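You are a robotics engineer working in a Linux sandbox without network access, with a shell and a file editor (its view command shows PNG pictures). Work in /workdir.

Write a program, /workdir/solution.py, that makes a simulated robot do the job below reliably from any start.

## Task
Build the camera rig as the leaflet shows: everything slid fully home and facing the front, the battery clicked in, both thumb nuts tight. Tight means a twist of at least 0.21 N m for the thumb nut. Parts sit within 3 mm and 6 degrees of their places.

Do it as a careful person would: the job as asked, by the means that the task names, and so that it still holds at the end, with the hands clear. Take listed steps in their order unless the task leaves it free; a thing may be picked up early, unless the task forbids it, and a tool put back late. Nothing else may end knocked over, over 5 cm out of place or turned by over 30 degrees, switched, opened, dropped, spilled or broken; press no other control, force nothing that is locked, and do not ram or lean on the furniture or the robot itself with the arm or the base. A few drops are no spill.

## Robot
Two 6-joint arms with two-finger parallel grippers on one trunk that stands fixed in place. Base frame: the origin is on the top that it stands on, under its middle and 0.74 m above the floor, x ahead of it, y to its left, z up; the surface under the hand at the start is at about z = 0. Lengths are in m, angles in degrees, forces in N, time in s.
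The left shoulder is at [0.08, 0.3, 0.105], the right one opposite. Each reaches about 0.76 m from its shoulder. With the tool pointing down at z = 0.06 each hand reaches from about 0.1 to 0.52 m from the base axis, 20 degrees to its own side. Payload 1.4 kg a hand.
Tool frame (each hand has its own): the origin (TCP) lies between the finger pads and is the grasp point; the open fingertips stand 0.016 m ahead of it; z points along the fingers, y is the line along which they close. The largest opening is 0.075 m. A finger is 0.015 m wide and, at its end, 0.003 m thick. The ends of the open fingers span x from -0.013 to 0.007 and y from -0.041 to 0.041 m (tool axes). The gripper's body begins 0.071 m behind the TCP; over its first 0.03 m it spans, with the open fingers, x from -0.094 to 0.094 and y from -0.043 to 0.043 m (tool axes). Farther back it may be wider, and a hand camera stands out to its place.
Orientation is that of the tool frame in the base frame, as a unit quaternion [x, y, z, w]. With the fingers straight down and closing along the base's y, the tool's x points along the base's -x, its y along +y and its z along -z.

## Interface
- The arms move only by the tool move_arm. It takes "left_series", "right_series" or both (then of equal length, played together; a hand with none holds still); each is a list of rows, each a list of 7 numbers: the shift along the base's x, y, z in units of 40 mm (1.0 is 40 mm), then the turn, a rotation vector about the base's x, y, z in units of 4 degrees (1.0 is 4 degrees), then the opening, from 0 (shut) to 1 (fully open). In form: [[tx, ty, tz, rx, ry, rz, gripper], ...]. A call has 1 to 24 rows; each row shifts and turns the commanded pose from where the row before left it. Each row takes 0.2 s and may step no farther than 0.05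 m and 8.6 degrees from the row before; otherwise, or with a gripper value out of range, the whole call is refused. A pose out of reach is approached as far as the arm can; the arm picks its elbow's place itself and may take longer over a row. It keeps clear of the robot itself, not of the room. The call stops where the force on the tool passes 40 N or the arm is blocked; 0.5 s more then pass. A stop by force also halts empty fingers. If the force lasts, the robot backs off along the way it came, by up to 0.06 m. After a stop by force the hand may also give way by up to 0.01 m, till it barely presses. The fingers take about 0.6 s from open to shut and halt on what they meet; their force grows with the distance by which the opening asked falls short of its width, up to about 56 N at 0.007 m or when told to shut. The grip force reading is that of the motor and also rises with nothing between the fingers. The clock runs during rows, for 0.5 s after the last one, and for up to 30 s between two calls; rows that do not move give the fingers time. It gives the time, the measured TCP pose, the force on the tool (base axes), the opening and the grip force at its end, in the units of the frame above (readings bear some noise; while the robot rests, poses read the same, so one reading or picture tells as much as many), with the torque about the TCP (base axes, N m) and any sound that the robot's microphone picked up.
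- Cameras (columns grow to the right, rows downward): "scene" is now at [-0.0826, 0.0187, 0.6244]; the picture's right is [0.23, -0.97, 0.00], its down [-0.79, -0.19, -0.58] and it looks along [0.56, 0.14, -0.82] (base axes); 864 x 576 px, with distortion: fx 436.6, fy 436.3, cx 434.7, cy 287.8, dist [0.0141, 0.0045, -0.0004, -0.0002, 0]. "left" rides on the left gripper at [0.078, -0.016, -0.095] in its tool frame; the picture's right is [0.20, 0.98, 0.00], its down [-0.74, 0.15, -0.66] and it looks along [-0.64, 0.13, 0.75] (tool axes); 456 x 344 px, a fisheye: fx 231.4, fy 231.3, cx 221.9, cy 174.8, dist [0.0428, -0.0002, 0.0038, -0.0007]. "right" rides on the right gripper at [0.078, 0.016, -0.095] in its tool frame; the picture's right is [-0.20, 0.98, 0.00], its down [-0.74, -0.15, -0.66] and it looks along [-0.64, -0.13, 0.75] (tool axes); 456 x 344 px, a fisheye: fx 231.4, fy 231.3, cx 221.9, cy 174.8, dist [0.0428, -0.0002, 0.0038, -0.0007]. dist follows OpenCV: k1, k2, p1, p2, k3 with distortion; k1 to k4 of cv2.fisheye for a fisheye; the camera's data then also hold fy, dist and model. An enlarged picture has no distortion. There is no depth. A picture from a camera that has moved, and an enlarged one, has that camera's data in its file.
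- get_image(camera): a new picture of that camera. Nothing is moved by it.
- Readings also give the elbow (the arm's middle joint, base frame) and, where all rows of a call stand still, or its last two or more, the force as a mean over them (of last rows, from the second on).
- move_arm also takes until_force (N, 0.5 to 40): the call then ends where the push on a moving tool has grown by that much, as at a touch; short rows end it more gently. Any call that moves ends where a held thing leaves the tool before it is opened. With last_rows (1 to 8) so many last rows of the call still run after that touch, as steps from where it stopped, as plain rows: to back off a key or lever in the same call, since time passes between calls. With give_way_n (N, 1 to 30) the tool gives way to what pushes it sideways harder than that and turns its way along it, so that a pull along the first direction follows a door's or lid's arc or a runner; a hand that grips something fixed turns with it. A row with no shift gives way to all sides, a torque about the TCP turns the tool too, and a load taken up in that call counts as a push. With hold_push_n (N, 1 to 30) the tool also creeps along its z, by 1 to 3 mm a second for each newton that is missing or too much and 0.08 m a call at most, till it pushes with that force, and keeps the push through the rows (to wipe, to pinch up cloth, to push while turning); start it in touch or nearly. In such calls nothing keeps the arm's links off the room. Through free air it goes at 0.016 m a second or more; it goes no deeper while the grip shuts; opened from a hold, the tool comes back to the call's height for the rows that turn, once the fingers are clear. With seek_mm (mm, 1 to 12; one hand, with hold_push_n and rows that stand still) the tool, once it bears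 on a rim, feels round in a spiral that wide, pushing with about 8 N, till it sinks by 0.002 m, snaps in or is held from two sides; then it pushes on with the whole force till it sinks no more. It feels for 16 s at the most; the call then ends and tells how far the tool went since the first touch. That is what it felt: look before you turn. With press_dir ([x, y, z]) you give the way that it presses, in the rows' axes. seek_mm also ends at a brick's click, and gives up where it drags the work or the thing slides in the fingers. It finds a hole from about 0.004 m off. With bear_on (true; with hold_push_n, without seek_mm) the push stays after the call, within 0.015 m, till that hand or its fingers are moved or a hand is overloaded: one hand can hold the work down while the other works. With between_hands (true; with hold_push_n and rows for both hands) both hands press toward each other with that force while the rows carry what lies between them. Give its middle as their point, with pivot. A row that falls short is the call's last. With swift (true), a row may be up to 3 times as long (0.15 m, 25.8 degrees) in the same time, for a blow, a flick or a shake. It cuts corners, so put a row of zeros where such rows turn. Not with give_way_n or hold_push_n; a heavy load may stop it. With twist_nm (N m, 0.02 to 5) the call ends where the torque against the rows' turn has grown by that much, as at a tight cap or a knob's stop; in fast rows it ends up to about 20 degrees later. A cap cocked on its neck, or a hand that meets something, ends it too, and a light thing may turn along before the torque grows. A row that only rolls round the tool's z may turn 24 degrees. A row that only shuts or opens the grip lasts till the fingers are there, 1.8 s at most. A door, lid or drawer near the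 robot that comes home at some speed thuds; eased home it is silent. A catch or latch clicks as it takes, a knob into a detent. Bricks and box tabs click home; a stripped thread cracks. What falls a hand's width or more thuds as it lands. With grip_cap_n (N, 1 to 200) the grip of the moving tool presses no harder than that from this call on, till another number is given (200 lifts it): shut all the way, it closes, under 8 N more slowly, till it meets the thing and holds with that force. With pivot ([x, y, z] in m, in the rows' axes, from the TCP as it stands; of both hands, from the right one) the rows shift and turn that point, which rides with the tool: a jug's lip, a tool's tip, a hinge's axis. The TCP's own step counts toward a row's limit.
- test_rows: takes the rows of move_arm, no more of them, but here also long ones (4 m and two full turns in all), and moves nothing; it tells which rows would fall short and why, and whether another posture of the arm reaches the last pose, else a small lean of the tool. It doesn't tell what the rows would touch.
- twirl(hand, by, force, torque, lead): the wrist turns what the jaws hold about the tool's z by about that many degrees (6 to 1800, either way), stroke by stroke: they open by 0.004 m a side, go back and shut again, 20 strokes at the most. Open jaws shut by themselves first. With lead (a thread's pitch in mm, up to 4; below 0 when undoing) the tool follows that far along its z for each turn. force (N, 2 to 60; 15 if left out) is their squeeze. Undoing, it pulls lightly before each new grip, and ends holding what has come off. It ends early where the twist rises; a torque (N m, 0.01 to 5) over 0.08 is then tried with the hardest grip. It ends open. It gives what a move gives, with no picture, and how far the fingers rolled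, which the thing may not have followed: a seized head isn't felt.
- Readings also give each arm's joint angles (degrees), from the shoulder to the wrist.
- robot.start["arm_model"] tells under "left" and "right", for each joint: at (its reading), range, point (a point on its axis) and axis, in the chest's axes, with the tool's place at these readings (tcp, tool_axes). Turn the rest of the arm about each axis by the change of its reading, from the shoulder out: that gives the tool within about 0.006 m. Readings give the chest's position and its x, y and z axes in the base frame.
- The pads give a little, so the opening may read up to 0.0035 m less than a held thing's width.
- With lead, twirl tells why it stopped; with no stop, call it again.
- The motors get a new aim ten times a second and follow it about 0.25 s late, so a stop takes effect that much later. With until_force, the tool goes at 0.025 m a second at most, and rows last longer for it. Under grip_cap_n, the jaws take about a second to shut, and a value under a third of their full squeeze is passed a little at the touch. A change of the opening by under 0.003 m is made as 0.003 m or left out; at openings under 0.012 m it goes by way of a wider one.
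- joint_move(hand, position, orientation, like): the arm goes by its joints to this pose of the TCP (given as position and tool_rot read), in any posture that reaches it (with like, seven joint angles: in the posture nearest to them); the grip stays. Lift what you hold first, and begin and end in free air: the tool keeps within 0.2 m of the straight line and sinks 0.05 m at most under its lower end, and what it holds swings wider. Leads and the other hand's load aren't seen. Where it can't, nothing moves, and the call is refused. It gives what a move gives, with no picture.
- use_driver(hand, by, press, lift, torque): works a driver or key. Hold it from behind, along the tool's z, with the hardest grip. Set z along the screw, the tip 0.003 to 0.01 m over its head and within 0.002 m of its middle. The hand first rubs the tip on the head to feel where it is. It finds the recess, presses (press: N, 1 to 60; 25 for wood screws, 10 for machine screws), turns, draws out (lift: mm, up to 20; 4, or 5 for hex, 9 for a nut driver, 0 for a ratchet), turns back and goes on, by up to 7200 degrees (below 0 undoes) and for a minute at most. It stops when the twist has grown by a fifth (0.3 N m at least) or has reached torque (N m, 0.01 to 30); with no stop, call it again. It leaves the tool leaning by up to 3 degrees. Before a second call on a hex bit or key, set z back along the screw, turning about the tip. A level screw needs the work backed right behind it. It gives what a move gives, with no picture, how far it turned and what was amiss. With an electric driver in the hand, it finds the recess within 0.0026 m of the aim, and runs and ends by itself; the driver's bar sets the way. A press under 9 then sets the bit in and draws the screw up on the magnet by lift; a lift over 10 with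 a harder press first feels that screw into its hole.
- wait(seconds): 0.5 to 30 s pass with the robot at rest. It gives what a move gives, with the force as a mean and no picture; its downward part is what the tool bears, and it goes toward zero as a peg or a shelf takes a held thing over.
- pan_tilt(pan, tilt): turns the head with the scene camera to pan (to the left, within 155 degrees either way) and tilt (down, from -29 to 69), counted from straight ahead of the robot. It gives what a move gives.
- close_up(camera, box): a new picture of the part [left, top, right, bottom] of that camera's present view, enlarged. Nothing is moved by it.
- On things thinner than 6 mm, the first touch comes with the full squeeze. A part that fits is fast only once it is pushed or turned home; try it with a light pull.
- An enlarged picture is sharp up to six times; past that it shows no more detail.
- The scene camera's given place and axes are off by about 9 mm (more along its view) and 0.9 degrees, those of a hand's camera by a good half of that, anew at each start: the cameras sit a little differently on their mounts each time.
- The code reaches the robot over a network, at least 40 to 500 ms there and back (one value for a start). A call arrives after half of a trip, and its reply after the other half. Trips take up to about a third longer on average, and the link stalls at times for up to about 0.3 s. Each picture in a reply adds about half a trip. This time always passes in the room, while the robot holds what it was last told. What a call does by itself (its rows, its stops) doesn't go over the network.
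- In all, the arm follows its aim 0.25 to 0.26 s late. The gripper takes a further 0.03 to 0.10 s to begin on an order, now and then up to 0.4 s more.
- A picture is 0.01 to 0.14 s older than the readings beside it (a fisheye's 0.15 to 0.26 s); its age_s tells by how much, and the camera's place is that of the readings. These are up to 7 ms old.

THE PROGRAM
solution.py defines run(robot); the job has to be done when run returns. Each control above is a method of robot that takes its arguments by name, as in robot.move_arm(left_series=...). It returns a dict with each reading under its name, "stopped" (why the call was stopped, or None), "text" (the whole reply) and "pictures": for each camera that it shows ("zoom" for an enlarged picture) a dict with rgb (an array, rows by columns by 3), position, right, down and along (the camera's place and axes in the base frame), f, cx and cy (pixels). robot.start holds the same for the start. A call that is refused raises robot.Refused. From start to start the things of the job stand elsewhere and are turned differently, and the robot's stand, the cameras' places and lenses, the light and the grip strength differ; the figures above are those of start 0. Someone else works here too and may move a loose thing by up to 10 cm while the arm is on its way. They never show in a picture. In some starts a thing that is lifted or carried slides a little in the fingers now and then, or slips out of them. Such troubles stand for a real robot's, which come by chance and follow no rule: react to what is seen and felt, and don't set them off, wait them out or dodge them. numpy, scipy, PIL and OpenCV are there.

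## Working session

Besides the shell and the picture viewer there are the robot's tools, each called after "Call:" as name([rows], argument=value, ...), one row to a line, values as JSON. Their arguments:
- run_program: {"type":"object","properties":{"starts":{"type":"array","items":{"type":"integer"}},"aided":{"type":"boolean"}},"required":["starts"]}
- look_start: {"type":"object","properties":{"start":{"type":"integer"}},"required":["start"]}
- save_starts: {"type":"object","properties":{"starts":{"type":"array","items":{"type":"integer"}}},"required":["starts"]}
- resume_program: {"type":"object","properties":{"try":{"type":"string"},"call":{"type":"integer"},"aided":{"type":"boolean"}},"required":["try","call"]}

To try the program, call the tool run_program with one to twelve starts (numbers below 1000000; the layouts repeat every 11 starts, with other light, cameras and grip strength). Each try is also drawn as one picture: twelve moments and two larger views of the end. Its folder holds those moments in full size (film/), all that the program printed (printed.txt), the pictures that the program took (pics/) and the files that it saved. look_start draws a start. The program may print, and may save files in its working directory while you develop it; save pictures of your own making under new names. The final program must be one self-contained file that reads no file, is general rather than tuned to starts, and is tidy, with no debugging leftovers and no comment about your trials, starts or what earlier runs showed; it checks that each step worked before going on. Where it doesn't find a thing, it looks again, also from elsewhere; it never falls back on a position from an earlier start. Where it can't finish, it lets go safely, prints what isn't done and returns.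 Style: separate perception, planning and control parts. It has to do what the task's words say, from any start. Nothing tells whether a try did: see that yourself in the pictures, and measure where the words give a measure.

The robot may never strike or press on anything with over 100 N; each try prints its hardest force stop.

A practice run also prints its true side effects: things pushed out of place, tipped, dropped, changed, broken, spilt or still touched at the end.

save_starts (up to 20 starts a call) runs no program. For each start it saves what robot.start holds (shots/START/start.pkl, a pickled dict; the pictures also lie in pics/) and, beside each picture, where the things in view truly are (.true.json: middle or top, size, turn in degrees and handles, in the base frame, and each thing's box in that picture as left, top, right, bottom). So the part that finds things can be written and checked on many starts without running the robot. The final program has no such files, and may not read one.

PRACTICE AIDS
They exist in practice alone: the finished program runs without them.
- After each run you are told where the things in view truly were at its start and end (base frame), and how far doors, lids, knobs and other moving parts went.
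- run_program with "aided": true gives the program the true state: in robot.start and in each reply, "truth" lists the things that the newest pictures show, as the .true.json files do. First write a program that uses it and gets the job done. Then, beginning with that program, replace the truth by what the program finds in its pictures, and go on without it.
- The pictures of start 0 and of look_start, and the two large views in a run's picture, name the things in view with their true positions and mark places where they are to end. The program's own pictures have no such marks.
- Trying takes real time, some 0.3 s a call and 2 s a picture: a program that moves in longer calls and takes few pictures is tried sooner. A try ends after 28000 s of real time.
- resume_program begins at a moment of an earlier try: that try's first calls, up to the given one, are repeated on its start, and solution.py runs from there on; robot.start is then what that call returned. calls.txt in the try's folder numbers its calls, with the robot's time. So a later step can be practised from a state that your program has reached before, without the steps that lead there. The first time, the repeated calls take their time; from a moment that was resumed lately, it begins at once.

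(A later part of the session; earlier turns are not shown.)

Call:
run_program(starts=[155,156,157,158,159,160,161,162,163,164,165,166], aided=false)

```text
start 155: the program ran to its end; ended at 2462 s after 1201 calls; force stops 1, the hardest at 40 N; side effects: none; picture: runs/085_start155/film.png
truly, at the start (base frame, m): rig stand middle [0.434, 0.107, 0.082], turned -89.0 degrees; compact camera middle [0.443, 0.304, 0.035], turned -90.0 degrees; lens hood middle [0.281, 0.376, 0.025], turned -179.0 degrees; wooden grip middle [0.364, 0.281, 0.048], turned 25.0 degrees; wooden grip middle [0.341, -0.148, 0.048], turned 138.0 degrees; top bar middle [0.178, 0.175, 0.009], turned 81.0 degrees; camera light middle [0.272, 0.057, 0.03], turned 13.0 degrees; colour filter middle [0.482, -0.116, 0.034], turned -58.0 degrees; shotgun microphone middle [0.647, -0.177, 0.024], turned 125.0 degrees; foam windshield middle [0.257, -0.21, 0.015], turned -166.0 degrees; camera battery middle [0.283, 0.26, 0.008], turned -106.0 degrees; thumb nut middle [0.309, 0.121, 0.008], turned 74.0 degrees; thumb nut middle [0.281, -0.037, 0.008], turned -3.0 degrees; filter holder middle [0.482, -0.116, 0.011], turned -58.0 degrees; rig leaflet middle [0.664, 0.1, 0.273], turned -90.0 degrees
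truly, at the end (base frame, m): rig stand middle [0.434, 0.107, 0.082], turned -89.0 degrees; compact camera middle [0.422, 0.107, 0.075], turned -89.0 degrees; lens hood middle [0.386, 0.106, 0.079], turned -89.0 degrees; wooden grip middle [0.436, 0.212, 0.087], turned 92.0 degrees; wooden grip middle [0.441, 0.002, 0.087], turned 77.0 degrees; top bar middle [0.427, 0.107, 0.144], turned -89.0 degrees; camera light middle [0.436, 0.153, 0.177], turned -89.0 degrees; colour filter middle [0.429, 0.153, 0.195], turned -89.0 degrees; shotgun microphone middle [0.433, 0.062, 0.171], turned -89.0 degrees; foam windshield middle [0.405, 0.062, 0.18], turned -89.0 degrees; camera battery middle [0.439, 0.079, 0.104], turned 91.0 degrees; thumb nut middle [0.436, 0.212, 0.154], turned 93.0 degrees; thumb nut middle [0.441, 0.002, 0.154], turned -29.0 degrees
Setback: the camera has slipped.
Setback: a pose is out of the left arm's reach.
Setback: the light is not to be seen in the fingers.
The rig is built.

start 156: the program ran to its end; ended at 2094 s after 1105 calls; force stops 1, the hardest at 40 N; side effects: none; picture: runs/085_start156/film.png
truly, at the start (base frame, m): rig stand middle [0.484, 0.168, 0.082], turned -136.0 degrees; compact camera middle [0.674, 0.258, 0.035], turned -133.0 degrees; lens hood middle [0.695, 0.393, 0.025], turned -16.0 degrees; wooden grip middle [0.749, 0.328, 0.048], turned 103.0 degrees; wooden grip middle [0.354, -0.066, 0.048], turned 129.0 degrees; top bar middle [0.357, 0.458, 0.009], turned 8.0 degrees; camera light middle [0.322, -0.178, 0.03], turned 55.0 degrees; colour filter middle [0.336, 0.025, 0.034], turned -167.0 degrees; shotgun microphone middle [0.26, 0.101, 0.024], turned 151.0 degrees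; foam windshield middle [0.205, -0.097, 0.015], turned -175.0 degrees; camera battery middle [0.581, 0.338, 0.008], turned 73.0 degrees; thumb nut middle [0.465, 0.344, 0.008], turned -112.0 degrees; thumb nut middle [0.384, 0.261, 0.008], turned -61.0 degrees; filter holder middle [0.336, 0.024, 0.011], turned -167.0 degrees; rig leaflet middle [0.646, -0.01, 0.273], turned -135.0 degrees
truly, at the end (base frame, m): rig stand middle [0.487, 0.166, 0.082], turned -140.0 degrees; compact camera middle [0.479, 0.175, 0.075], turned -140.0 degrees; lens hood middle [0.456, 0.203, 0.079], turned -140.0 degrees; wooden grip middle [0.571, 0.229, 0.087], turned 61.0 degrees; wooden grip middle [0.409, 0.094, 0.087], turned -168.0 degrees; top bar middle [0.484, 0.17, 0.144], turned -140.0 degrees; camera light middle [0.525, 0.191, 0.177], turned -140.0 degrees; colour filter middle [0.52, 0.196, 0.195], turned -140.0 degrees; shotgun microphone middle [0.453, 0.137, 0.171], turned -140.0 degrees; foam windshield middle [0.434, 0.159, 0.18], turned -140.0 degrees; camera battery middle [0.469, 0.144, 0.104], turned 40.0 degrees; thumb nut middle [0.571, 0.229, 0.154], turned -80.0 degrees; thumb nut middle [0.41, 0.095, 0.154], turned 85.0 degrees
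Setback: the hood sticks on its way.
The rig is built.

start 157: the program ran to its end; ended at 1944 s after 1019 calls; force stops 0; side effects: none; picture: runs/085_start157/film.png
truly, at the start (base frame, m): rig stand middle [0.455, 0.049, 0.082], turned -136.0 degrees; compact camera middle [0.61, 0.232, 0.035], turned -101.0 degrees; lens hood middle [0.729, 0.278, 0.025], turned -5.0 degrees; wooden grip middle [0.819, 0.283, 0.048], turned 62.0 degrees; wooden grip middle [0.272, -0.206, 0.048], turned 15.0 degrees; top bar middle [0.356, 0.287, 0.009], turned 74.0 degrees; camera light middle [0.177, -0.149, 0.03], turned 114.0 degrees; colour filter middle [0.231, -0.03, 0.034], turned -109.0 degrees; shotgun microphone middle [0.232, 0.108, 0.024], turned 37.0 degrees; foam windshield middle [0.135, -0.009, 0.015], turned 165.0 degrees; camera battery middle [0.483, 0.233, 0.022], turned -111.0 degrees; thumb nut middle [0.429, 0.18, 0.008], turned -147.0 degrees; thumb nut middle [0.296, 0.044, 0.008], turned 104.0 degrees; filter holder middle [0.231, -0.03, 0.011], turned -109.0 degrees; rig leaflet middle [0.611, -0.116, 0.273], turned -135.0 degrees
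truly, at the end (base frame, m): rig stand middle [0.456, 0.05, 0.082], turned -137.0 degrees; compact camera middle [0.448, 0.059, 0.075], turned -138.0 degrees; lens hood middle [0.423, 0.086, 0.079], turned -138.0 degrees; wooden grip middle [0.536, 0.117, 0.087], turned 96.0 degrees; wooden grip middle [0.382, -0.026, 0.087], turned 19.0 degrees; top bar middle [0.451, 0.053, 0.144], turned -137.0 degrees; camera light middle [0.491, 0.077, 0.177], turned -136.0 degrees; colour filter middle [0.486, 0.082, 0.195], turned -136.0 degrees; shotgun microphone middle [0.422, 0.019, 0.171], turned -138.0 degrees; foam windshield middle [0.402, 0.04, 0.18], turned -138.0 degrees; camera battery middle [0.438, 0.027, 0.104], turned -138.0 degrees; thumb nut middle [0.536, 0.117, 0.154], turned 168.0 degrees; thumb nut middle [0.382, -0.025, 0.154], turned 133.0 degrees
Setback: no grasp takes the grip to its seat.
The rig is built.

start 158: the program ran to its end; ended at 2386 s after 1151 calls; force stops 1, the hardest at 40 N; side effects: none; picture: runs/085_start158/film.png
truly, at the start (base frame, m): rig stand middle [0.432, 0.2, 0.082], turned -134.0 degrees; compact camera middle [0.617, 0.34, 0.035], turned -119.0 degrees; lens hood middle [0.425, 0.496, 0.025], turned 114.0 degrees; wooden grip middle [0.736, 0.306, 0.048], turned -111.0 degrees; wooden grip middle [0.176, 0.167, 0.048], turned 128.0 degrees; top bar middle [0.24, 0.41, 0.009], turned -180.0 degrees; camera light middle [0.239, -0.104, 0.03], turned 117.0 degrees; colour filter middle [0.255, 0.081, 0.034], turned -149.0 degrees; shotgun microphone middle [0.379, -0.191, 0.024], turned -177.0 degrees; foam windshield middle [0.198, 0.001, 0.015], turned 136.0 degrees; camera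 battery middle [0.491, 0.397, 0.008], turned 104.0 degrees; thumb nut middle [0.363, 0.296, 0.008], turned -140.0 degrees; thumb nut middle [0.277, 0.192, 0.008], turned -134.0 degrees; rig leaflet middle [0.611, 0.026, 0.273], turned -135.0 degrees; filter holder middle [0.255, 0.081, 0.011], turned -149.0 degrees
truly, at the end (base frame, m): rig stand middle [0.432, 0.2, 0.082], turned -134.0 degrees; compact camera middle [0.423, 0.208, 0.075], turned -134.0 degrees; lens hood middle [0.397, 0.233, 0.079], turned -134.0 degrees; wooden grip middle [0.509, 0.272, 0.087], turned -127.0 degrees; wooden grip middle [0.363, 0.121, 0.087], turned 80.0 degrees; top bar middle [0.427, 0.204, 0.144], turned -134.0 degrees; camera light middle [0.465, 0.23, 0.177], turned -134.0 degrees; colour filter middle [0.46, 0.234, 0.195], turned -134.0 degrees; shotgun microphone middle [0.399, 0.167, 0.171], turned -134.0 degrees; foam windshield middle [0.379, 0.187, 0.18], turned 46.0 degrees; camera battery middle [0.416, 0.176, 0.104], turned 46.0 degrees; thumb nut middle [0.508, 0.272, 0.154], turned 145.0 degrees; thumb nut middle [0.363, 0.121, 0.154], turned 81.0 degrees
Setback: the fingers have missed the filter.
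The rig is built.

start 159: the program ran to its end; ended at 2147 s after 1031 calls; force stops 0; side effects: none; picture: runs/085_start159/film.png
truly, at the start (base frame, m): rig stand middle [0.425, 0.3, 0.082], turned -90.0 degrees; compact camera middle [0.453, 0.545, 0.035], turned -3.0 degrees; lens hood middle [0.278, 0.607, 0.025], turned -20.0 degrees; wooden grip middle [0.416, 0.763, 0.048], turned 52.0 degrees; wooden grip middle [0.181, 0.18, 0.048], turned 27.0 degrees; top bar middle [0.202, 0.373, 0.009], turned -82.0 degrees; camera light middle [0.465, 0.039, 0.03], turned 14.0 degrees; colour filter middle [0.382, 0.075, 0.034], turned -85.0 degrees; shotgun microphone middle [0.317, 0.048, 0.024], turned 13.0 degrees; foam windshield middle [0.483, -0.107, 0.015], turned 158.0 degrees; camera battery middle [0.356, 0.533, 0.008], turned 6.0 degrees; thumb nut middle [0.411, 0.463, 0.008], turned -126.0 degrees; thumb nut middle [0.292, 0.268, 0.008], turned 46.0 degrees; filter holder middle [0.382, 0.075, 0.011], turned -85.0 degrees
truly, at the end (base frame, m): rig stand middle [0.424, 0.3, 0.082], turned -90.0 degrees; compact camera middle [0.413, 0.3, 0.075], turned -90.0 degrees; lens hood middle [0.376, 0.3, 0.079], turned -90.0 degrees; wooden grip middle [0.43, 0.196, 0.087], turned -95.0 degrees; wooden grip middle [0.43, 0.405, 0.087], turned 26.0 degrees; top bar middle [0.419, 0.3, 0.144], turned -90.0 degrees; camera light middle [0.428, 0.346, 0.177], turned -89.0 degrees; colour filter middle [0.421, 0.346, 0.195], turned -89.0 degrees; shotgun microphone middle [0.424, 0.255, 0.171], turned -90.0 degrees; foam windshield middle [0.396, 0.255, 0.18], turned -90.0 degrees; camera battery middle [0.43, 0.272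, 0.104], turned 90.0 degrees; thumb nut middle [0.429, 0.405, 0.154], turned -38.0 degrees; thumb nut middle [0.43, 0.195, 0.154], turned -84.0 degrees
Setback: the hood is not where it was.
Setback: no grasp takes the hood to its seat.
Setback: no grasp takes the hood to its seat.
Setback: no grasp takes the hood to its seat.
Setback: no grasp takes the hood to its seat.
Setback: no grasp takes the hood to its seat.
The rig is built.

start 160: the program ran to its end; ended at 1765 s after 853 calls; force stops 0; side effects: none; picture: runs/085_start160/film.png
truly, at the start (base frame, m): rig stand middle [0.407, 0.159, 0.082], turned -135.0 degrees; compact camera middle [0.553, 0.317, 0.035], turned -166.0 degrees; lens hood middle [0.528, 0.456, 0.025], turned 108.0 degrees; wooden grip middle [0.693, 0.392, 0.048], turned 50.0 degrees; wooden grip middle [0.16, -0.058, 0.048], turned 81.0 degrees; top bar middle [0.268, 0.426, 0.009], turned -127.0 degrees; camera light middle [0.09, -0.102, 0.03], turned -56.0 degrees; colour filter middle [0.243, 0.019, 0.034], turned -123.0 degrees; shotgun microphone middle [0.264, -0.097, 0.024], turned -170.0 degrees; foam windshield middle [0.105, 0.153, 0.015], turned -17.0 degrees; camera battery middle [0.422, 0.411, 0.008], turned 123.0 degrees; thumb nut middle [0.343, 0.273, 0.008], turned -114.0 degrees; thumb nut middle [0.245, 0.145, 0.008], turned -112.0 degrees; filter holder middle [0.243, 0.019, 0.011], turned -123.0 degrees; rig leaflet middle [0.575, -0.01, 0.273], turned -135.0 degrees
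truly, at the end (base frame, m): rig stand middle [0.407, 0.159, 0.082], turned -135.0 degrees; compact camera middle [0.398, 0.168, 0.075], turned -135.0 degrees; lens hood middle [0.373, 0.193, 0.079], turned -135.0 degrees; wooden grip middle [0.484, 0.231, 0.087], turned -42.0 degrees; wooden grip middle [0.336, 0.082, 0.087], turned 179.0 degrees; top bar middle [0.402, 0.164, 0.144], turned -135.0 degrees; camera light middle [0.441, 0.19, 0.177], turned -135.0 degrees; colour filter middle [0.436, 0.194, 0.195], turned -135.0 degrees; shotgun microphone middle [0.374, 0.129, 0.171], turned -135.0 degrees; foam windshield middle [0.13, 0.207, 0.015], turned -18.0 degrees; thumb nut middle [0.484, 0.23, 0.154], turned -95.0 degrees; thumb nut middle [0.336, 0.081, 0.154], turned 137.0 degrees
Setback: the windshield is not where it was.
Setback: no grasp takes the windshield to its seat.
Setback: no grasp takes the windshield to its seat.
Setback: no grasp takes the windshield to its seat.
Setback: no grasp takes the windshield to its seat.
Setback: no grasp takes the windshield to its seat.
Setback: no grasp takes the windshield to its seat.
Setback: no grasp takes the windshield to its seat.
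Not done: windshield.

start 161: the program ran to its end; ended at 2154 s after 1225 calls; force stops 0; side effects: none; picture: runs/085_start161/film.png
truly, at the start (base frame, m): rig stand middle [0.537, 0.11, 0.082], turned -142.0 degrees; compact camera middle [0.647, 0.291, 0.035], turned -131.0 degrees; lens hood middle [0.745, 0.374, 0.025], turned 4.0 degrees; wooden grip middle [0.626, 0.391, 0.048], turned -84.0 degrees; wooden grip middle [0.371, -0.278, 0.048], turned 128.0 degrees; top bar middle [0.341, 0.271, 0.009], turned 31.0 degrees; camera light middle [0.129, -0.133, 0.03], turned 24.0 degrees; colour filter middle [0.369, -0.058, 0.034], turned -116.0 degrees; shotgun microphone middle [0.271, -0.132, 0.024], turned -129.0 degrees; foam windshield middle [0.21, 0.102, 0.015], turned -19.0 degrees; camera battery middle [0.558, 0.358, 0.008], turned -6.0 degrees; thumb nut middle [0.459, 0.246, 0.008], turned -62.0 degrees; thumb nut middle [0.389, 0.138, 0.008], turned 114.0 degrees; filter holder middle [0.369, -0.058, 0.011], turned -116.0 degrees; rig leaflet middle [0.681, -0.045, 0.273], turned -135.0 degrees
truly, at the end (base frame, m): rig stand middle [0.536, 0.111, 0.082], turned -142.0 degrees; compact camera middle [0.529, 0.121, 0.075], turned -142.0 degrees; lens hood middle [0.507, 0.149, 0.079], turned -142.0 degrees; wooden grip middle [0.622, 0.171, 0.087], turned 168.0 degrees; wooden grip middle [0.456, 0.043, 0.087], turned 95.0 degrees; top bar middle [0.532, 0.116, 0.144], turned -142.0 degrees; camera light middle [0.573, 0.136, 0.177], turned -142.0 degrees; colour filter middle [0.568, 0.142, 0.195], turned -142.0 degrees; shotgun microphone middle [0.5, 0.084, 0.171], turned -144.0 degrees; foam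 windshield middle [0.483, 0.107, 0.18], turned -144.0 degrees; camera battery middle [0.518, 0.09, 0.104], turned 38.0 degrees; thumb nut middle [0.622, 0.171, 0.154], turned -61.0 degrees; thumb nut middle [0.456, 0.043, 0.154], turned -19.0 degrees
Setback: a pose is out of the left arm's reach.
Setback: the right grip sticks on its way.
Setback: the right grip is not to be seen in its place.
Setback: the grip does not come into a fitting grasp.
The rig is built.

start 162: the program ran to its end; ended at 2057 s after 1077 calls; force stops 1, the hardest at 40 N; side effects: none; picture: runs/085_start162/film.png
truly, at the start (base frame, m): rig stand middle [0.446, -0.181, 0.082], turned -40.0 degrees; compact camera middle [0.28, -0.008, 0.035], turned -20.0 degrees; lens hood middle [0.126, 0.071, 0.025], turned -43.0 degrees; wooden grip middle [0.107, -0.121, 0.048], turned 58.0 degrees; wooden grip middle [0.609, -0.248, 0.048], turned -140.0 degrees; top bar middle [0.233, -0.294, 0.009], turned -51.0 degrees; camera light middle [0.717, -0.523, 0.03], turned 125.0 degrees; colour filter middle [0.602, -0.354, 0.034], turned -58.0 degrees; shotgun microphone middle [0.642, -0.46, 0.024], turned -108.0 degrees; foam windshield middle [0.359, -0.436, 0.015], turned 124.0 degrees; camera battery middle [0.229, -0.11, 0.008], turned -20.0 degrees; thumb nut middle [0.324, -0.251, 0.008], turned -9.0 degrees; thumb nut middle [0.423, -0.349, 0.008], turned -30.0 degrees; rig leaflet middle [0.611, -0.029, 0.273], turned -45.0 degrees
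truly, at the end (base frame, m): rig stand middle [0.446, -0.18, 0.082], turned -40.0 degrees; compact camera middle [0.438, -0.19, 0.075], turned -40.0 degrees; lens hood middle [0.415, -0.217, 0.079], turned -40.0 degrees; wooden grip middle [0.368, -0.109, 0.087], turned -55.0 degrees; wooden grip middle [0.53, -0.243, 0.087], turned 157.0 degrees; top bar middle [0.442, -0.185, 0.144], turned -40.0 degrees; camera light middle [0.414, -0.149, 0.177], turned -39.0 degrees; colour filter middle [0.409, -0.154, 0.195], turned -39.0 degrees; shotgun microphone middle [0.48, -0.209, 0.171], turned -39.0 degrees; foam windshield middle [0.462, -0.231, 0.18], turned -39.0 degrees; camera battery middle [0.471, -0.195, 0.104], turned 140.0 degrees; thumb nut middle [0.369, -0.109, 0.154], turned -91.0 degrees; thumb nut middle [0.529, -0.244, 0.154], turned -49.0 degrees
The rig is built.

start 163: the program ran to its end; ended at 2266 s after 1061 calls; force stops 1, the hardest at 40 N; side effects: none; picture: runs/085_start163/film.png
truly, at the start (base frame, m): rig stand middle [0.397, 0.092, 0.082], turned -133.0 degrees; compact camera middle [0.572, 0.258, 0.035], turned -150.0 degrees; lens hood middle [0.717, 0.306, 0.025], turned -55.0 degrees; wooden grip middle [0.711, 0.232, 0.048], turned 6.0 degrees; wooden grip middle [0.217, -0.159, 0.048], turned 76.0 degrees; top bar middle [0.298, 0.388, 0.009], turned -136.0 degrees; camera light middle [0.116, -0.125, 0.03], turned -169.0 degrees; colour filter middle [0.216, -0.034, 0.034], turned -131.0 degrees; shotgun microphone middle [0.021, -0.186, 0.024], turned 134.0 degrees; foam windshield middle [0.208, 0.216, 0.015], turned -60.0 degrees; camera battery middle [0.351, 0.227, 0.022],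 turned -129.0 degrees; thumb nut middle [0.389, 0.302, 0.008], turned -10.0 degrees; thumb nut middle [0.246, 0.135, 0.008], turned -4.0 degrees; filter holder middle [0.216, -0.034, 0.011], turned -131.0 degrees; rig leaflet middle [0.575, -0.08, 0.273], turned -135.0 degrees
truly, at the end (base frame, m): rig stand middle [0.397, 0.093, 0.082], turned -133.0 degrees; compact camera middle [0.389, 0.101, 0.075], turned -133.0 degrees; lens hood middle [0.362, 0.126, 0.079], turned -133.0 degrees; wooden grip middle [0.472, 0.166, 0.087], turned 62.0 degrees; wooden grip middle [0.329, 0.013, 0.087], turned -1.0 degrees; top bar middle [0.392, 0.097, 0.144], turned -133.0 degrees; camera light middle [0.43, 0.124, 0.177], turned -133.0 degrees; colour filter middle [0.425, 0.129, 0.195], turned -133.0 degrees; shotgun microphone middle [0.366, 0.061, 0.171], turned -133.0 degrees; foam windshield middle [0.343, 0.082, 0.18], turned -133.0 degrees; camera battery middle [0.382, 0.069, 0.104], turned -133.0 degrees; thumb nut middle [0.472, 0.167, 0.154], turned -64.0 degrees; thumb nut middle [0.329, 0.013, 0.154], turned -18.0 degrees
Setback: the fingers do not get to the microphone.
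Setback: the left arm has met something.
Setback: the windshield does not sit as it should.
Setback: the windshield does not sit as it should.
Setback: the windshield does not sit as it should.
Not done: windshield.

start 164: the program ran to its end; ended at 2494 s after 1280 calls; force stops 1, the hardest at 40 N; side effects: none; picture: runs/085_start164/film.png
truly, at the start (base frame, m): rig stand middle [0.434, 0.051, 0.082], turned -135.0 degrees; compact camera middle [0.622, 0.208, 0.035], turned 98.0 degrees; lens hood middle [0.594, 0.375, 0.025], turned -90.0 degrees; wooden grip middle [0.669, 0.323, 0.048], turned -17.0 degrees; wooden grip middle [0.13, -0.126, 0.048], turned 172.0 degrees; top bar middle [0.288, 0.246, 0.009], turned -123.0 degrees; camera light middle [0.352, -0.315, 0.03], turned 88.0 degrees; colour filter middle [0.284, -0.068, 0.034], turned -125.0 degrees; shotgun microphone middle [0.29, -0.175, 0.024], turned -71.0 degrees; foam windshield middle [0.151, 0.074, 0.015], turned 152.0 degrees; camera battery middle [0.52, 0.337, 0.008], turned -171.0 degrees; thumb nut middle [0.42, 0.217, 0.008], turned 100.0 degrees; thumb nut middle [0.275, 0.084, 0.008], turned -160.0 degrees; filter holder middle [0.284, -0.068, 0.011], turned -125.0 degrees; rig leaflet middle [0.611, -0.116, 0.273], turned -135.0 degrees
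truly, at the end (base frame, m): rig stand middle [0.434, 0.049, 0.082], turned -134.0 degrees; compact camera middle [0.425, 0.057, 0.075], turned -134.0 degrees; lens hood middle [0.399, 0.083, 0.079], turned -134.0 degrees; wooden grip middle [0.511, 0.121, 0.087], turned -44.0 degrees; wooden grip middle [0.364, -0.029, 0.087], turned -150.0 degrees; top bar middle [0.43, 0.054, 0.144], turned -134.0 degrees; camera light middle [0.468, 0.079, 0.177], turned -134.0 degrees; colour filter middle [0.464, 0.084, 0.195], turned -134.0 degrees; shotgun microphone middle [0.403, 0.018, 0.171], turned -134.0 degrees; foam windshield middle [0.383, 0.038, 0.18], turned -135.0 degrees; camera battery middle [0.418, 0.026, 0.104], turned 46.0 degrees; thumb nut middle [0.511, 0.121, 0.154], turned 143.0 degrees; thumb nut middle [0.364, -0.029, 0.154], turned -171.0 degrees
Setback: the camera has slipped.
Setback: the microphone has slipped.
Setback: a pose is out of the left arm's reach.
Setback: a pose is out of the left arm's reach.
Setback: the microphone does not stand as it was put down.
The rig is built.

start 165: the program ran to its end; ended at 2332 s after 1226 calls; force stops 0; side effects: none; picture: runs/085_start165/film.png
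truly, at the start (base frame, m): rig stand middle [0.434, 0.018, 0.082], turned -137.0 degrees; compact camera middle [0.584, 0.206, 0.035], turned 171.0 degrees; lens hood middle [0.675, 0.124, 0.025], turned -105.0 degrees; wooden grip middle [0.452, 0.317, 0.048], turned -145.0 degrees; wooden grip middle [0.341, -0.185, 0.048], turned -126.0 degrees; top bar middle [0.207, 0.221, 0.009], turned -118.0 degrees; camera light middle [0.25, -0.198, 0.03], turned 55.0 degrees; colour filter middle [0.278, 0.066, 0.034], turned -164.0 degrees; shotgun microphone middle [0.19, -0.059, 0.024], turned 45.0 degrees; foam windshield middle [0.115, 0.043, 0.015], turned 119.0 degrees; camera battery middle [0.435, 0.208, 0.022], turned -126.0 degrees; thumb nut middle [0.359, 0.131, 0.008], turned -115.0 degrees; thumb nut middle [0.284, -0.093, 0.008], turned 44.0 degrees; filter holder middle [0.278, 0.066, 0.011], turned -164.0 degrees; rig leaflet middle [0.575, -0.151, 0.273], turned -135.0 degrees
truly, at the end (base frame, m): rig stand middle [0.434, 0.019, 0.082], turned -137.0 degrees; compact camera middle [0.426, 0.027, 0.075], turned -138.0 degrees; lens hood middle [0.401, 0.054, 0.079], turned -138.0 degrees; wooden grip middle [0.515, 0.086, 0.087], turned 107.0 degrees; wooden grip middle [0.36, -0.057, 0.087], turned -90.0 degrees; top bar middle [0.43, 0.022, 0.144], turned -137.0 degrees; camera light middle [0.47, 0.046, 0.177], turned -138.0 degrees; colour filter middle [0.465, 0.051, 0.195], turned -138.0 degrees; shotgun microphone middle [0.4, -0.013, 0.171], turned -138.0 degrees; foam windshield middle [0.381, 0.008, 0.18], turned -138.0 degrees; camera battery middle [0.416, -0.004, 0.104], turned -138.0 degrees; thumb nut middle [0.514, 0.086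, 0.154], turned -50.0 degrees; thumb nut middle [0.36, -0.057, 0.154], turned -52.0 degrees
The rig is built.

start 166: the program ran to its end; ended at 1030 s after 453 calls; force stops 1, the hardest at 40 N; side effects: vr bar is still touched; picture: runs/085_start166/film.png
truly, at the start (base frame, m): rig stand middle [0.434, 0.107, 0.082], turned -89.0 degrees; compact camera middle [0.443, 0.304, 0.035], turned -90.0 degrees; lens hood middle [0.281, 0.376, 0.025], turned -179.0 degrees; wooden grip middle [0.364, 0.281, 0.048], turned 25.0 degrees; wooden grip middle [0.341, -0.148, 0.048], turned 138.0 degrees; top bar middle [0.178, 0.175, 0.009], turned 81.0 degrees; camera light middle [0.272, 0.057, 0.03], turned 13.0 degrees; colour filter middle [0.482, -0.116, 0.034], turned -58.0 degrees; shotgun microphone middle [0.647, -0.177, 0.024], turned 125.0 degrees; foam windshield middle [0.257, -0.21, 0.015], turned -166.0 degrees; camera battery middle [0.283, 0.26, 0.008], turned -106.0 degrees; thumb nut middle [0.309, 0.121, 0.008], turned 74.0 degrees; thumb nut middle [0.281, -0.037, 0.008], turned -3.0 degrees; filter holder middle [0.482, -0.116, 0.011], turned -58.0 degrees; rig leaflet middle [0.664, 0.1, 0.273], turned -90.0 degrees
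truly, at the end (base frame, m): rig stand middle [0.434, 0.107, 0.082], turned -89.0 degrees; compact camera middle [0.422, 0.106, 0.075], turned -89.0 degrees; lens hood middle [0.386, 0.106, 0.079], turned -89.0 degrees; wooden grip middle [0.437, 0.212, 0.088], turned 1.0 degrees; wooden grip middle [0.441, 0.002, 0.088], turned 87.0 degrees; top bar middle [0.35, -0.158, 0.178], turned 45.0 degrees; camera light middle [0.272, 0.057, 0.03], turned 13.0 degrees; colour filter middle [0.482, -0.116, 0.034], turned -58.0 degrees; shotgun microphone middle [0.647, -0.177, 0.024], turned 125.0 degrees; foam windshield middle [0.257, -0.21, 0.015], turned -166.0 degrees; camera battery middle [0.439, 0.079, 0.104], turned 91.0 degrees; thumb nut middle [0.309, 0.121, 0.008], turned 74.0 degrees; thumb nut middle [0.281, -0.037, 0.008], turned -3.0 degrees; filter holder middle [0.482, -0.116, 0.011], turned -58.0 degrees; rig leaflet middle [0.664, 0.1, 0.273], turned -90.0 degrees
Setback: there is no free way for the left arm.
Setback: there is no free way for the left arm.
Setback: there is no free way for the left arm.
Setback: there is no free way for the left arm.
Setback: there is no free way for the left arm.
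Setback: there is no free way for the left arm.
Setback: there is no free way for the left arm.
Setback: there is no free way for the left arm.
Setback: there is no free way for the left arm.
Setback: there is no free way for the left arm.
Setback: there is no free way for the left arm.
Not done: top bar, left nut, right nut, light, microphone, filter, windshield.
```

```bash
cd /workdir; awk '/===== top bar/{p=1} p' runs/085_start166/log.txt | cut -c1-200 | head -50; sed -n 1,34p src/g_paths.py; sed -n 90,146p src/g_paths.py
```

```text
424 ===== top bar cpu 96 18:59:26
424   plan_leg bar l(0, 11, 7.5)20deg cost 6.1 PASS
430      see l bar 1.21 948mm [1.8 -0.7 0.6 -0.1 -0.3 -0.1] 
430      see l light 1.02 285mm [-0.1 -0.2 0.2 0.2 -0.3 0.0] 
430      see l nut 1.34 163mm [0.0 0.4 -0.4 -0.1 0.0 0.1] 
430      see l stand 0.91 1362mm [-0.4 0.3 -0.1 0.0 0.1 0.0] 
430   overlook True
432      see l bar 1.19 1073mm [0.4 -0.2 0.7 -0.0 -0.0 0.0] 
434      see l bar 1.17 932mm [0.2 -0.5 0.4 -0.0 0.2 0.0] 
436   reach [-0.8 -0.3 0.4 0.1 -0.0 0.1]
437   seize 31.7/32 59.4
439      see l bar 1.06 870mm [0.4 -0.2 0.5 -0.6 0.6 0.0] 
439   check_load [-1.2 -0.0 0.5 0.5 0.5 0.2]
442      see l bar 1.01 847mm [0.2 0.1 0.2 -0.3 0.1 -0.0] 
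442   check_load [-1.3 -0.0 0.5 0.8 0.7 0.3]
443      see s bar 1.21 859mm [-1.4 0.9 0.5 0.8 -0.4 -0.0] 
446      see r bar 0.91 757mm [-0.4 -1.3 -2.0 -0.6 -0.2 0.2] 
448      see r bar 1.02 819mm [-0.2 -0.4 -0.8 -0.3 0.0 0.2] 
449   reach [0.0 0.0 -0.9 -0.1 -0.1 -0.3]
450   seize 30.2/31 59.7
452 TROUBLE there is no free way for the left arm
452 ===== top bar cpu 108 19:00:43
453 TROUBLE there is no free way for the left arm
453 ===== top bar cpu 113 19:00:56
453 TROUBLE there is no free way for the left arm
453 ===== top bar cpu 118 19:01:01
453 TROUBLE there is no free way for the left arm
453 ===== top bar cpu 123 19:01:07
453 TROUBLE there is no free way for the left arm
453 ===== top bar cpu 128 19:01:12
453 TROUBLE there is no free way for the left arm
453 ===== top bar cpu 133 19:01:18
453 TROUBLE there is no free way for the left arm
453 ===== top bar cpu 138 19:01:24
453 TROUBLE there is no free way for the left arm
453 TROUBLE there is no free way for the left arm
453 TROUBLE there is no free way for the left arm
453 TROUBLE there is no free way for the left arm
453 FINISHED ['camera', 'battery', 'hood', 'left grip', 'right grip'] cpu 159 19:01:50


# =====================================================================================
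# Planning: free space and paths
# =====================================================================================

LEVERS = np.array([0.5, 0.5, 0.42, 0.27, 0.2, 0.14])
FAR = 0.05


def stride(a, b):
    """About how far the hand travels between two postures."""
    return np.linalg.norm((b - a) * LEVERS, axis=-1)


def between(a, b, step):
    return a + np.linspace(0, 1, int(stride(a, b) / step) + 2)[:, None] * (b - a)


def distance_field(model, T):
    """The distance of points from a placed model; it is rough beyond `within`."""
    back = inv(T)

    def distance(points, within):
        local = apply(back, points)
        found = model.box_distance(local)
        near = found < within
        if near.any():
            found[near] = model.distance(local[near])
        return found

    return distance




class Router:
    """Finds a way between two postures that keeps a gap to everything and a height above the table."""

    def __init__(self, space, start, goal, wanted, height):
        self.space, self.kinematics, self.wanted, self.height = space, space.arm.kinematics, wanted, height
        self.ends = np.array([start, goal])
        self.end_gaps, self.end_heights = space.clearance(self.ends), space.height(self.ends)
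        self.outreach = min(0.09, self.kinematics.outreach(self.ends).min() - 0.01)
        self.random = np.random.default_rng(1)

    def allowed(self, q):
        """Whether postures keep the gap and the height; both shrink toward the two ends to what these have."""
        away = stride(q[:, None], self.ends)
        gap = np.minimum(self.wanted, (np.minimum(self.end_gaps, 0.7 * self.end_gaps) - MM + 0.1 * away).min(1))
        height = np.minimum(self.height, (self.end_heights - 0.01 + 0.4 * away).min(1))
        return ((self.space.clearance(q, self.wanted + MM) > gap) & (self.space.height(q) > height)
                & (self.kinematics.outreach(q) > self.outreach))

    def free(self, a, b):
        return all(self.allowed(between(a, b, step)).all() for step in (0.08, 0.012))

    def stops(self, count, width):
        """Free postures: above and behind both ends, and all round the straight way."""
        tools = self.kinematics.tool(self.ends)[self.random.integers(0, 2, count)]
        up, back = self.random.uniform(0, 0.15, (2, count, 1))
        tools[:, :3, 3] += up * Z - back * tools[:, :3, 2]
        raised = self.kinematics.solve(tools)[0]
        along = self.ends[0] + self.random.uniform(-0.1, 1.1, (count, 1)) * (self.ends[1] - self.ends[0])
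        along += width * self.random.uniform(0, 1, (count, 1)) * (self.random.normal(size=(count, 6)) - [0, 0.8, 0, 0, 0, 0])
        q = np.clip(np.vstack([raised, along]), self.kinematics.low + 3 * DEG, self.kinematics.high - 3 * DEG)
        q = q[self.allowed(q)]
        return q[np.argsort(stride(q[:, None], self.ends).sum(1) * self.random.uniform(1, 1.3, len(q)))]

    def find(self):
        if self.free(*self.ends):
            return list(self.ends)
        trees = [[self.ends[0]]], [[self.ends[1]]]
        for width in (0.4, 0.7, 1.0, 1.4):
            for stop in self.stops(25, width):
                joined = []
                for tree in trees:
                    nearest = sorted(tree[1:], key=lambda way: stride(way[-1], stop))[:2]
                    way = next((way for way in tree[:1] + nearest if self.free(way[-1], stop)), None)
                    if way:
                        tree.append(way + [stop])
                        joined.append(way)
                if len(joined) == 2:
                    return self.shorten(joined[0] + [stop] + joined[1][::-1])
        return None

    def shorten(self, way):
        for i in range(len(way) - 2, 0, -1):
            if self.free(way[i - 1], way[i + 1]):
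                del way[i]
        return way
```

```bash
cd /workdir; awk '/===== windshield/{p=1} p' runs/085_start163/log.txt | grep -v "see . \(stand\|bar\|camera\|light\)" | cut -c1-170 | head -150
```

```text
876 ===== windshield cpu 126 19:19:58
876   plan_leg windshield l(0, -2, 15.5)0deg cost 5.1 put [ 0.12 -0.03]
878      see l windshield 0.90 210mm [0.8 -1.3 0.5 -0.2 -0.1 -0.2] 
878   overlook True
880      see l windshield 1.07 204mm [0.6 -1.5 2.7 -0.0 0.0 -0.2] 
882      see l windshield 1.11 202mm [0.3 -1.3 0.4 -0.2 0.0 -0.0] 
884   reach [0.4 0.8 -0.1 -0.3 0.3 0.2]
885   seize 21.1/31 15.1
887      see l windshield 0.97 157mm [0.2 0.3 0.0 -0.1 -0.1 -0.2] 
891      see l windshield 0.93 157mm [0.2 0.2 0.0 -0.3 -0.1 -0.2] 
891      see s windshield 0.85 123mm [0.1 0.6 0.7 0.9 0.0 -0.3] 
891   check_load [0.8 0.1 -0.2 -0.1 0.6 -0.3]
894      see l windshield 0.79 159mm [0.1 0.0 0.0 -0.9 -0.1 0.1] 
896      see l windshield 0.76 157mm [0.1 0.1 0.0 -1.0 -0.1 0.0] 
896   check_load [1.0 0.1 -0.2 -0.2 -0.1 -0.2]
904      see l windshield 1.12 204mm [0.3 -0.5 2.5 0.4 -0.0 -0.4] 
904   plan_leg windshield r(0, -2, 15.5)15deg cost 2.3 seat
911      see r windshield 0.98 350mm [0.4 4.1 -0.6 0.0 -0.0 -0.2] 
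911      see r holder 1.01 723mm [0.2 -1.7 0.4 -0.4 0.0 -0.3] 
911   overlook True
913      see r windshield 1.21 323mm [0.3 1.2 2.2 -0.1 -0.1 0.4] 
915      see r windshield 1.17 336mm [0.5 0.5 0.3 -0.3 -0.0 0.1] 
916   reach [-0.4 0.4 0.0 0.2 0.4 0.2]
926   close_to 29.1 -> 29.2
926   seize 29.2/31 2
928      see r windshield 0.98 318mm [0.2 1.1 -0.3 -0.4 0.0 -0.5] 
929      see r windshield 0.97 319mm [0.0 0.0 0.0 -0.1 0.0 -0.2] 
931      see r windshield 1.00 316mm [0.1 -4.6 0.1 -19.9 -0.2 -0.2] WIDE
931      see s windshield 0.97 262mm [-0.6 0.2 0.7 0.1 -0.2 -0.0] 
931   check_load [-1.3 -0.1 1.7 0.3 0.6 -0.5]
936      see r windshield 0.99 314mm [-0.7 0.2 -0.4 -0.0 0.1 -0.2] 
938      see r windshield 0.99 316mm [-0.8 0.2 -0.5 -0.0 0.1 -0.1] 
938      see s windshield 1.35 46mm [-1.7 -2.0 -0.2 -0.0 -0.0 0.3] 
938   check_load [-1.0 -0.1 1.1 0.3 0.6 -0.5]
939      see r microphone 1.05 238mm [-0.0 -0.4 0.4 0.2 -0.1 -0.0] 
939      see r windshield 0.96 307mm [-2.2 -0.2 -0.4 0.3 -0.2 3.0] WIDE
940      see r microphone 1.31 90mm [-0.1 -0.2 -0.1 0.1 -0.0 -0.1] 
940      see r windshield 0.90 321mm [1.1 0.4 0.0 0.6 0.0 -2.0] 
941      see s microphone 0.98 343mm [0.1 -0.0 -0.2 -0.9 0.1 0.4] 
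941      see s windshield 1.21 52mm [-0.3 -0.4 -0.2 -0.3 0.1 -0.4] 
941   study [[-3.0, -60.8, -2.3]] [0. 0. 0.]
943      see r microphone 1.30 82mm [-0.1 0.1 0.1 0.0 -0.0 -0.0] 
943      see r windshield 1.02 284mm [0.2 0.1 0.1 -0.2 0.0 -1.1] 
944      see s microphone 0.98 332mm [0.1 -0.0 -0.1 -0.6 -0.0 0.3] 
944      see s windshield 1.21 53mm [-0.6 -0.5 -0.1 -0.2 0.0 -0.3] 
944   study [[1.2, -49.2, -4.1]] [0. 0. 0.]
944   approach [[1.2, -49.2, -4.1]] doubt [0.6 0.3 0.4 0.4 1.4 0.4]
952   home_in 1.44
953      see r microphone 1.19 92mm [-0.4 0.2 0.0 0.2 -0.0 -0.0] 
953      see r windshield 1.06 274mm [0.2 0.1 0.1 -0.1 -0.0 -0.7] 
954      see s microphone 1.01 308mm [0.1 -0.1 -0.0 -0.1 0.0 0.1] 
954      see s windshield 1.14 59mm [-0.9 -0.3 0.1 -0.4 0.0 -0.4] 
954   study [[0.3, -44.2, 0.6]] [0. 0. 0.]
955   move_in [[0.4, -28.1, 0.3]] [-3. -2. -0.] w 29.0
959      see r microphone 1.00 187mm [-0.6 -0.5 0.3 0.3 -0.1 -0.2] 
959      see s microphone 1.09 268mm [0.0 -0.3 -0.3 -0.0 0.0 0.1] 
959      see r windshield 0.94 252mm [1.4 2.5 -0.0 -0.5 1.5 -0.5] 
959      see s windshield 1.21 58mm [-1.1 -0.7 0.3 -0.5 -1.2 -0.3] 
959   sight windshield True short 27.8 beside 0.3 turn 1.0 askew 1.0
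960      see r microphone 1.06 259mm [-0.5 -0.2 0.2 0.5 -0.1 0.1] 
961   slide_to     short 11.9 beside 2.2 turn 2.5 [-4. -2.  1.]
962   slide_to     short -0.9 beside 2.3 turn 1.9 [-3. -3. -0.]
965      see r microphone 1.04 176mm [0.6 -1.4 1.2 -0.2 0.2 -0.2] WIDE
965      see s microphone 1.35 124mm [0.6 0.6 -0.1 1.0 0.4 -0.2] 
965      see r windshield 1.00 180mm [1.7 2.3 -0.2 1.6 1.6 2.6] 
965      see s windshield 1.21 36mm [-0.4 -0.8 -0.4 -0.2 -0.4 0.5] 
965   sight windshield True short -1.3 beside 1.0 turn 2.9 askew 2.7
969      see r microphone 0.90 89mm [0.0 0.4 -0.2 -0.1 -0.0 -0.1] 
969      see s microphone 1.38 126mm [-0.2 0.1 0.0 0.5 -0.1 -0.2] 
969      see r windshield 1.10 195mm [0.7 0.2 -0.8 -0.6 0.7 2.8] 
969      see s windshield 1.16 124mm [-1.1 -0.6 0.2 -0.3 -0.8 -1.9] 
969   sight windshield True short -0.0 beside 0.6 turn 1.4 askew 1.0
973   sight camera True short -0.4 beside 0.9 turn 0.5
974      see s hood 1.26 655mm [0.4 -0.2 -1.1 -0.3 -1.4 -1.3] 
974   sight hood True short 1.0 beside 1.4 turn 0.6
975   sight light True short 0.5 beside 0.6 turn 1.1
976      see s microphone 1.34 182mm [0.8 0.4 -0.0 0.7 -1.6 -0.2] 
976   sight microphone True short 1.8 beside 1.3 turn 0.8
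977      see s filter 0.84 161mm [0.2 0.5 0.2 0.4 -0.4 1.0] 
977   sight filter True short -1.0 beside 0.9 turn 1.8
978      see s microphone 1.35 190mm [0.3 0.1 -0.0 0.0 -0.5 -0.1] 
978      see s windshield 1.16 203mm [1.0 4.5 1.6 0.6 0.8 -1.4] 
978   sight windshield True short 1.3 beside 1.1 turn 1.5 askew 2.6
981   go_to_lookout 40 right [0.3  0.05 0.24]
983      see r microphone 1.14 178mm [-0.6 0.6 -0.6 -0.1 -0.1 0.0] 
983      see s microphone 1.28 141mm [0.1 -0.0 -0.1 0.2 -0.2 -0.2] 
983      see r windshield 1.11 204mm [0.5 1.0 0.4 -3.7 0.5 3.4] 
983      see s windshield 1.14 204mm [1.0 -3.6 1.9 1.6 0.4 -2.5] WIDE
983   sight windshield True short 1.8 beside 2.5 turn 2.1 askew 3.4
983   has_shifted True
983 SAVED windshield
983 ===== windshield cpu 152 19:24:24
990      see l windshield 1.18 203mm [0.8 1.5 -1.1 -0.0 -0.0 0.5] 
992      see l windshield 1.18 200mm [0.3 1.6 -0.2 -0.1 -0.0 0.4] 
996   home_in 0.90
996   reach [0.2 0.9 0.2 -0.2 0.1 -0.1]
997   regrasp short 0.8 beside 2.3 turn 2.5 w 30.4
998   slide_to     short -0.1 beside 2.1 turn 0.7 [ 4. -4.  2.]
1002   home_in 2.87
1008      see l microphone 0.91 159mm [-0.8 -1.7 -0.3 -0.2 -0.8 -2.6] WIDE
1008      see s microphone 1.23 184mm [-0.4 -0.0 0.0 0.4 0.0 0.4] 
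1008      see l windshield 1.07 200mm [1.6 2.1 1.0 -0.8 1.5 0.2] 
1008      see s windshield 1.19 134mm [-0.1 0.1 0.4 -0.0 -0.1 0.3] 
1008   sight windshield True short 3.4 beside 1.4 turn 0.7 askew 1.0
1010   go_to_lookout 40 left [0.31 0.08 0.26]
1012      see l microphone 0.81 81mm [-0.5 0.2 -1.0 -0.5 -0.1 0.3] 
1012      see s microphone 1.00 27mm [-0.2 0.1 0.1 0.0 0.2 -0.0]  few
1012      see l windshield 1.06 206mm [-0.1 1.5 -0.2 -0.1 -0.0 -0.4] 
1012      see s windshield 1.27 36mm [0.1 0.2 -0.2 0.2 0.2 0.1] 
1012   sight windshield True short 4.4 beside 0.3 turn 0.3 askew 1.2
1012 TROUBLE the windshield does not sit as it should
1012 ===== windshield cpu 157 19:25:33
1015      see l windshield 1.13 207mm [2.8 0.7 1.7 -0.1 0.2 -0.4] 
1017      see l windshield 1.09 204mm [-0.0 1.5 0.1 -0.4 -0.0 0.1] 
1019   reach [0.7 0.6 0.4 -0.2 0.1 0.1]
1020   regrasp short 3.8 beside 1.3 turn 0.4 w 30.8
1021   slide_to     short -1.9 beside 2.7 turn 1.0 [-1. -5. -2.]
1023   home_in 0.40
1029      see l microphone 0.84 140mm [0.2 1.1 0.1 -0.0 -0.0 -0.0] 
1029      see s microphone 1.24 170mm [0.2 0.8 0.2 0.4 0.1 0.7] 
1029      see l windshield 1.08 200mm [1.2 -5.7 0.2 -0.1 1.3 0.3] 
1029      see s windshield 1.29 118mm [0.2 -0.0 0.2 0.1 0.2 0.6] 
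1029   sight windshield True short 5.4 beside 1.3 turn 0.7 askew 0.6
1032   go_to_lookout 39 left [0.29 0.11 0.24]
1034      see l microphone 1.03 140mm [-0.5 0.3 0.2 -1.3 -0.2 1.1] WIDE
1034      see l windshield 1.10 206mm [0.3 5.3 -0.7 3.0 0.3 -0.3] 
1034   sight windshield True short 8.7 beside 0.3 turn 2.5 askew 0.3
1034 TROUBLE the windshield does not sit as it should
1034 ===== windshield cpu 160 19:26:18
1037      see l windshield 1.17 204mm [2.5 -0.0 0.5 -1.9 0.1 -0.7] 
1039      see l windshield 1.13 202mm [0.8 1.0 0.3 -0.1 0.1 0.1] 
1041   reach [0.2 -0.3 0.3 -0.0 0.1 0.1]
1042   regrasp short 8.3 beside 2.2 turn 1.6 w 32.8
1043   slide_to     short 0.1 beside 3.0 turn 0.8 [-1. -5. -0.]
1044   slide_to     short -0.0 beside 2.7 turn 0.5 [ 1. -9.  0.]
1048   home_in 1.57
1054      see l microphone 0.94 153mm [-0.0 0.1 0.2 0.5 -0.3 -0.3] 
1054      see s microphone 1.29 164mm [0.2 0.4 -0.1 0.8 -0.2 0.1] 
1054      see l windshield 1.09 197mm [2.0 2.1 0.8 -0.6 2.2 1.5] 
1054      see s windshield 1.21 145mm [-0.2 0.5 0.5 -0.0 -0.2 -1.0] 
1054   sight windshield True short 3.2 beside 1.8 turn 0.6 askew 1.6
1057   go_to_lookout 40 left [0.31 0.18 0.2 ]
1059      see l microphone 1.10 80mm [-0.1 -0.0 -0.2 -0.0 -0.0 0.1] 
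1059      see s microphone 1.29 203mm [0.1 0.3 -0.1 0.9 -0.2 -0.4] 
1059      see l windshield 1.04 205mm [0.0 1.4 0.5 -0.7 0.0 1.3] 
1059      see s windshield 1.01 207mm [1.4 1.7 0.5 0.1 0.2 -1.1] WIDE
1059   sight windshield True short 2.7 beside 1.5 turn 0.6 askew 1.1
1059 TROUBLE the windshield does not sit as it should
1061 FINISHED ['camera', 'battery', 'hood', 'left grip', 'right grip', 'top bar', 'left nut', 'right nut', 'light', 'microphone', 'filter'] cpu 163 19:27:10
```

```bash
cd /workdir; cat dev/sh.py | head -20; ls runs/085_start163/ov* | tail -42 | tr '\n' ' ' | sed 's/runs.085_start163.//g'; python3 dev/sh.py '085_start163' 330 968 969 978 982 983 990 992 1007 1008 1011 1015 1017 1028 1029 1033 1037 1039 1053 1054 1058
```

```text
import sys,cv2,glob,numpy as np
run=glob.glob('runs/'+sys.argv[1])[0]; ims=[]; H=int(sys.argv[2])
allf=sorted(glob.glob(run+'/ov*.jpg')); fs=[]
for a in sys.argv[3:]:
    if a.startswith('-'): fs+=allf[int(a):]
    elif '-' in a: lo,hi=map(int,a.split('-')); fs+=[f for f in allf if lo<=int(f[-8:-4])<=hi]
    else: fs.append(run+'/ov%04d.jpg'%int(a))
for f in fs:
    im=cv2.imread(f); s=H/im.shape[0]; im=cv2.resize(im,None,fx=s,fy=s,interpolation=cv2.INTER_AREA if s<1 else cv2.INTER_CUBIC)[:H]
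    cv2.putText(im,f[-8:-4],(2,14),0,.5,(0,255,0),1); ims.append(im)
rows=[[]]
for im in ims:
    if sum(i.shape[1] for i in rows[-1])+im.shape[1]>1400 and rows[-1]: rows.append([])
    rows[-1].append(im)
rows=[np.hstack(r) for r in rows]; W=max(r.shape[1] for r in rows)
cv2.imwrite('out/a.png',np.vstack([np.pad(r,((0,0),(0,W-r.shape[1]),(0,0))) for r in rows]))
ov0891.jpg ov0894.jpg ov0896.jpg ov0904.jpg ov0911.jpg ov0913.jpg ov0915.jpg ov0928.jpg ov0929.jpg ov0931.jpg ov0936.jpg ov0938.jpg ov0939.jpg ov0940.jpg ov0941.jpg ov0943.jpg ov0944.jpg ov0953.jpg ov0954.jpg ov0959.jpg ov0960.jpg ov0965.jpg ov0969.jpg ov0973.jpg ov0974.jpg ov0975.jpg ov0976.jpg ov0977.jpg ov0978.jpg ov0983.jpg ov0990.jpg ov0992.jpg ov1008.jpg ov1012.jpg ov1015.jpg ov1017.jpg ov1029.jpg ov1034.jpg ov1037.jpg ov1039.jpg ov1054.jpg ov1059.jpg [ WARN:0@0.008] global loadsave.cpp:275 findDecoder imread_('runs/085_start163/ov0968.jpg'): can't open/read file: check file path/integrity
Traceback (most recent call last):
  File "/workdir/dev/sh.py", line 9, in <module>
    im=cv2.imread(f); s=H/im.shape[0]; im=cv2.resize(im,None,fx=s,fy=s,interpolation=cv2.INTER_AREA if s<1 else cv2.INTER_CUBIC)[:H]
                          ^^^^^^^^
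AttributeError: 'NoneType' object has no attribute 'shape'
```

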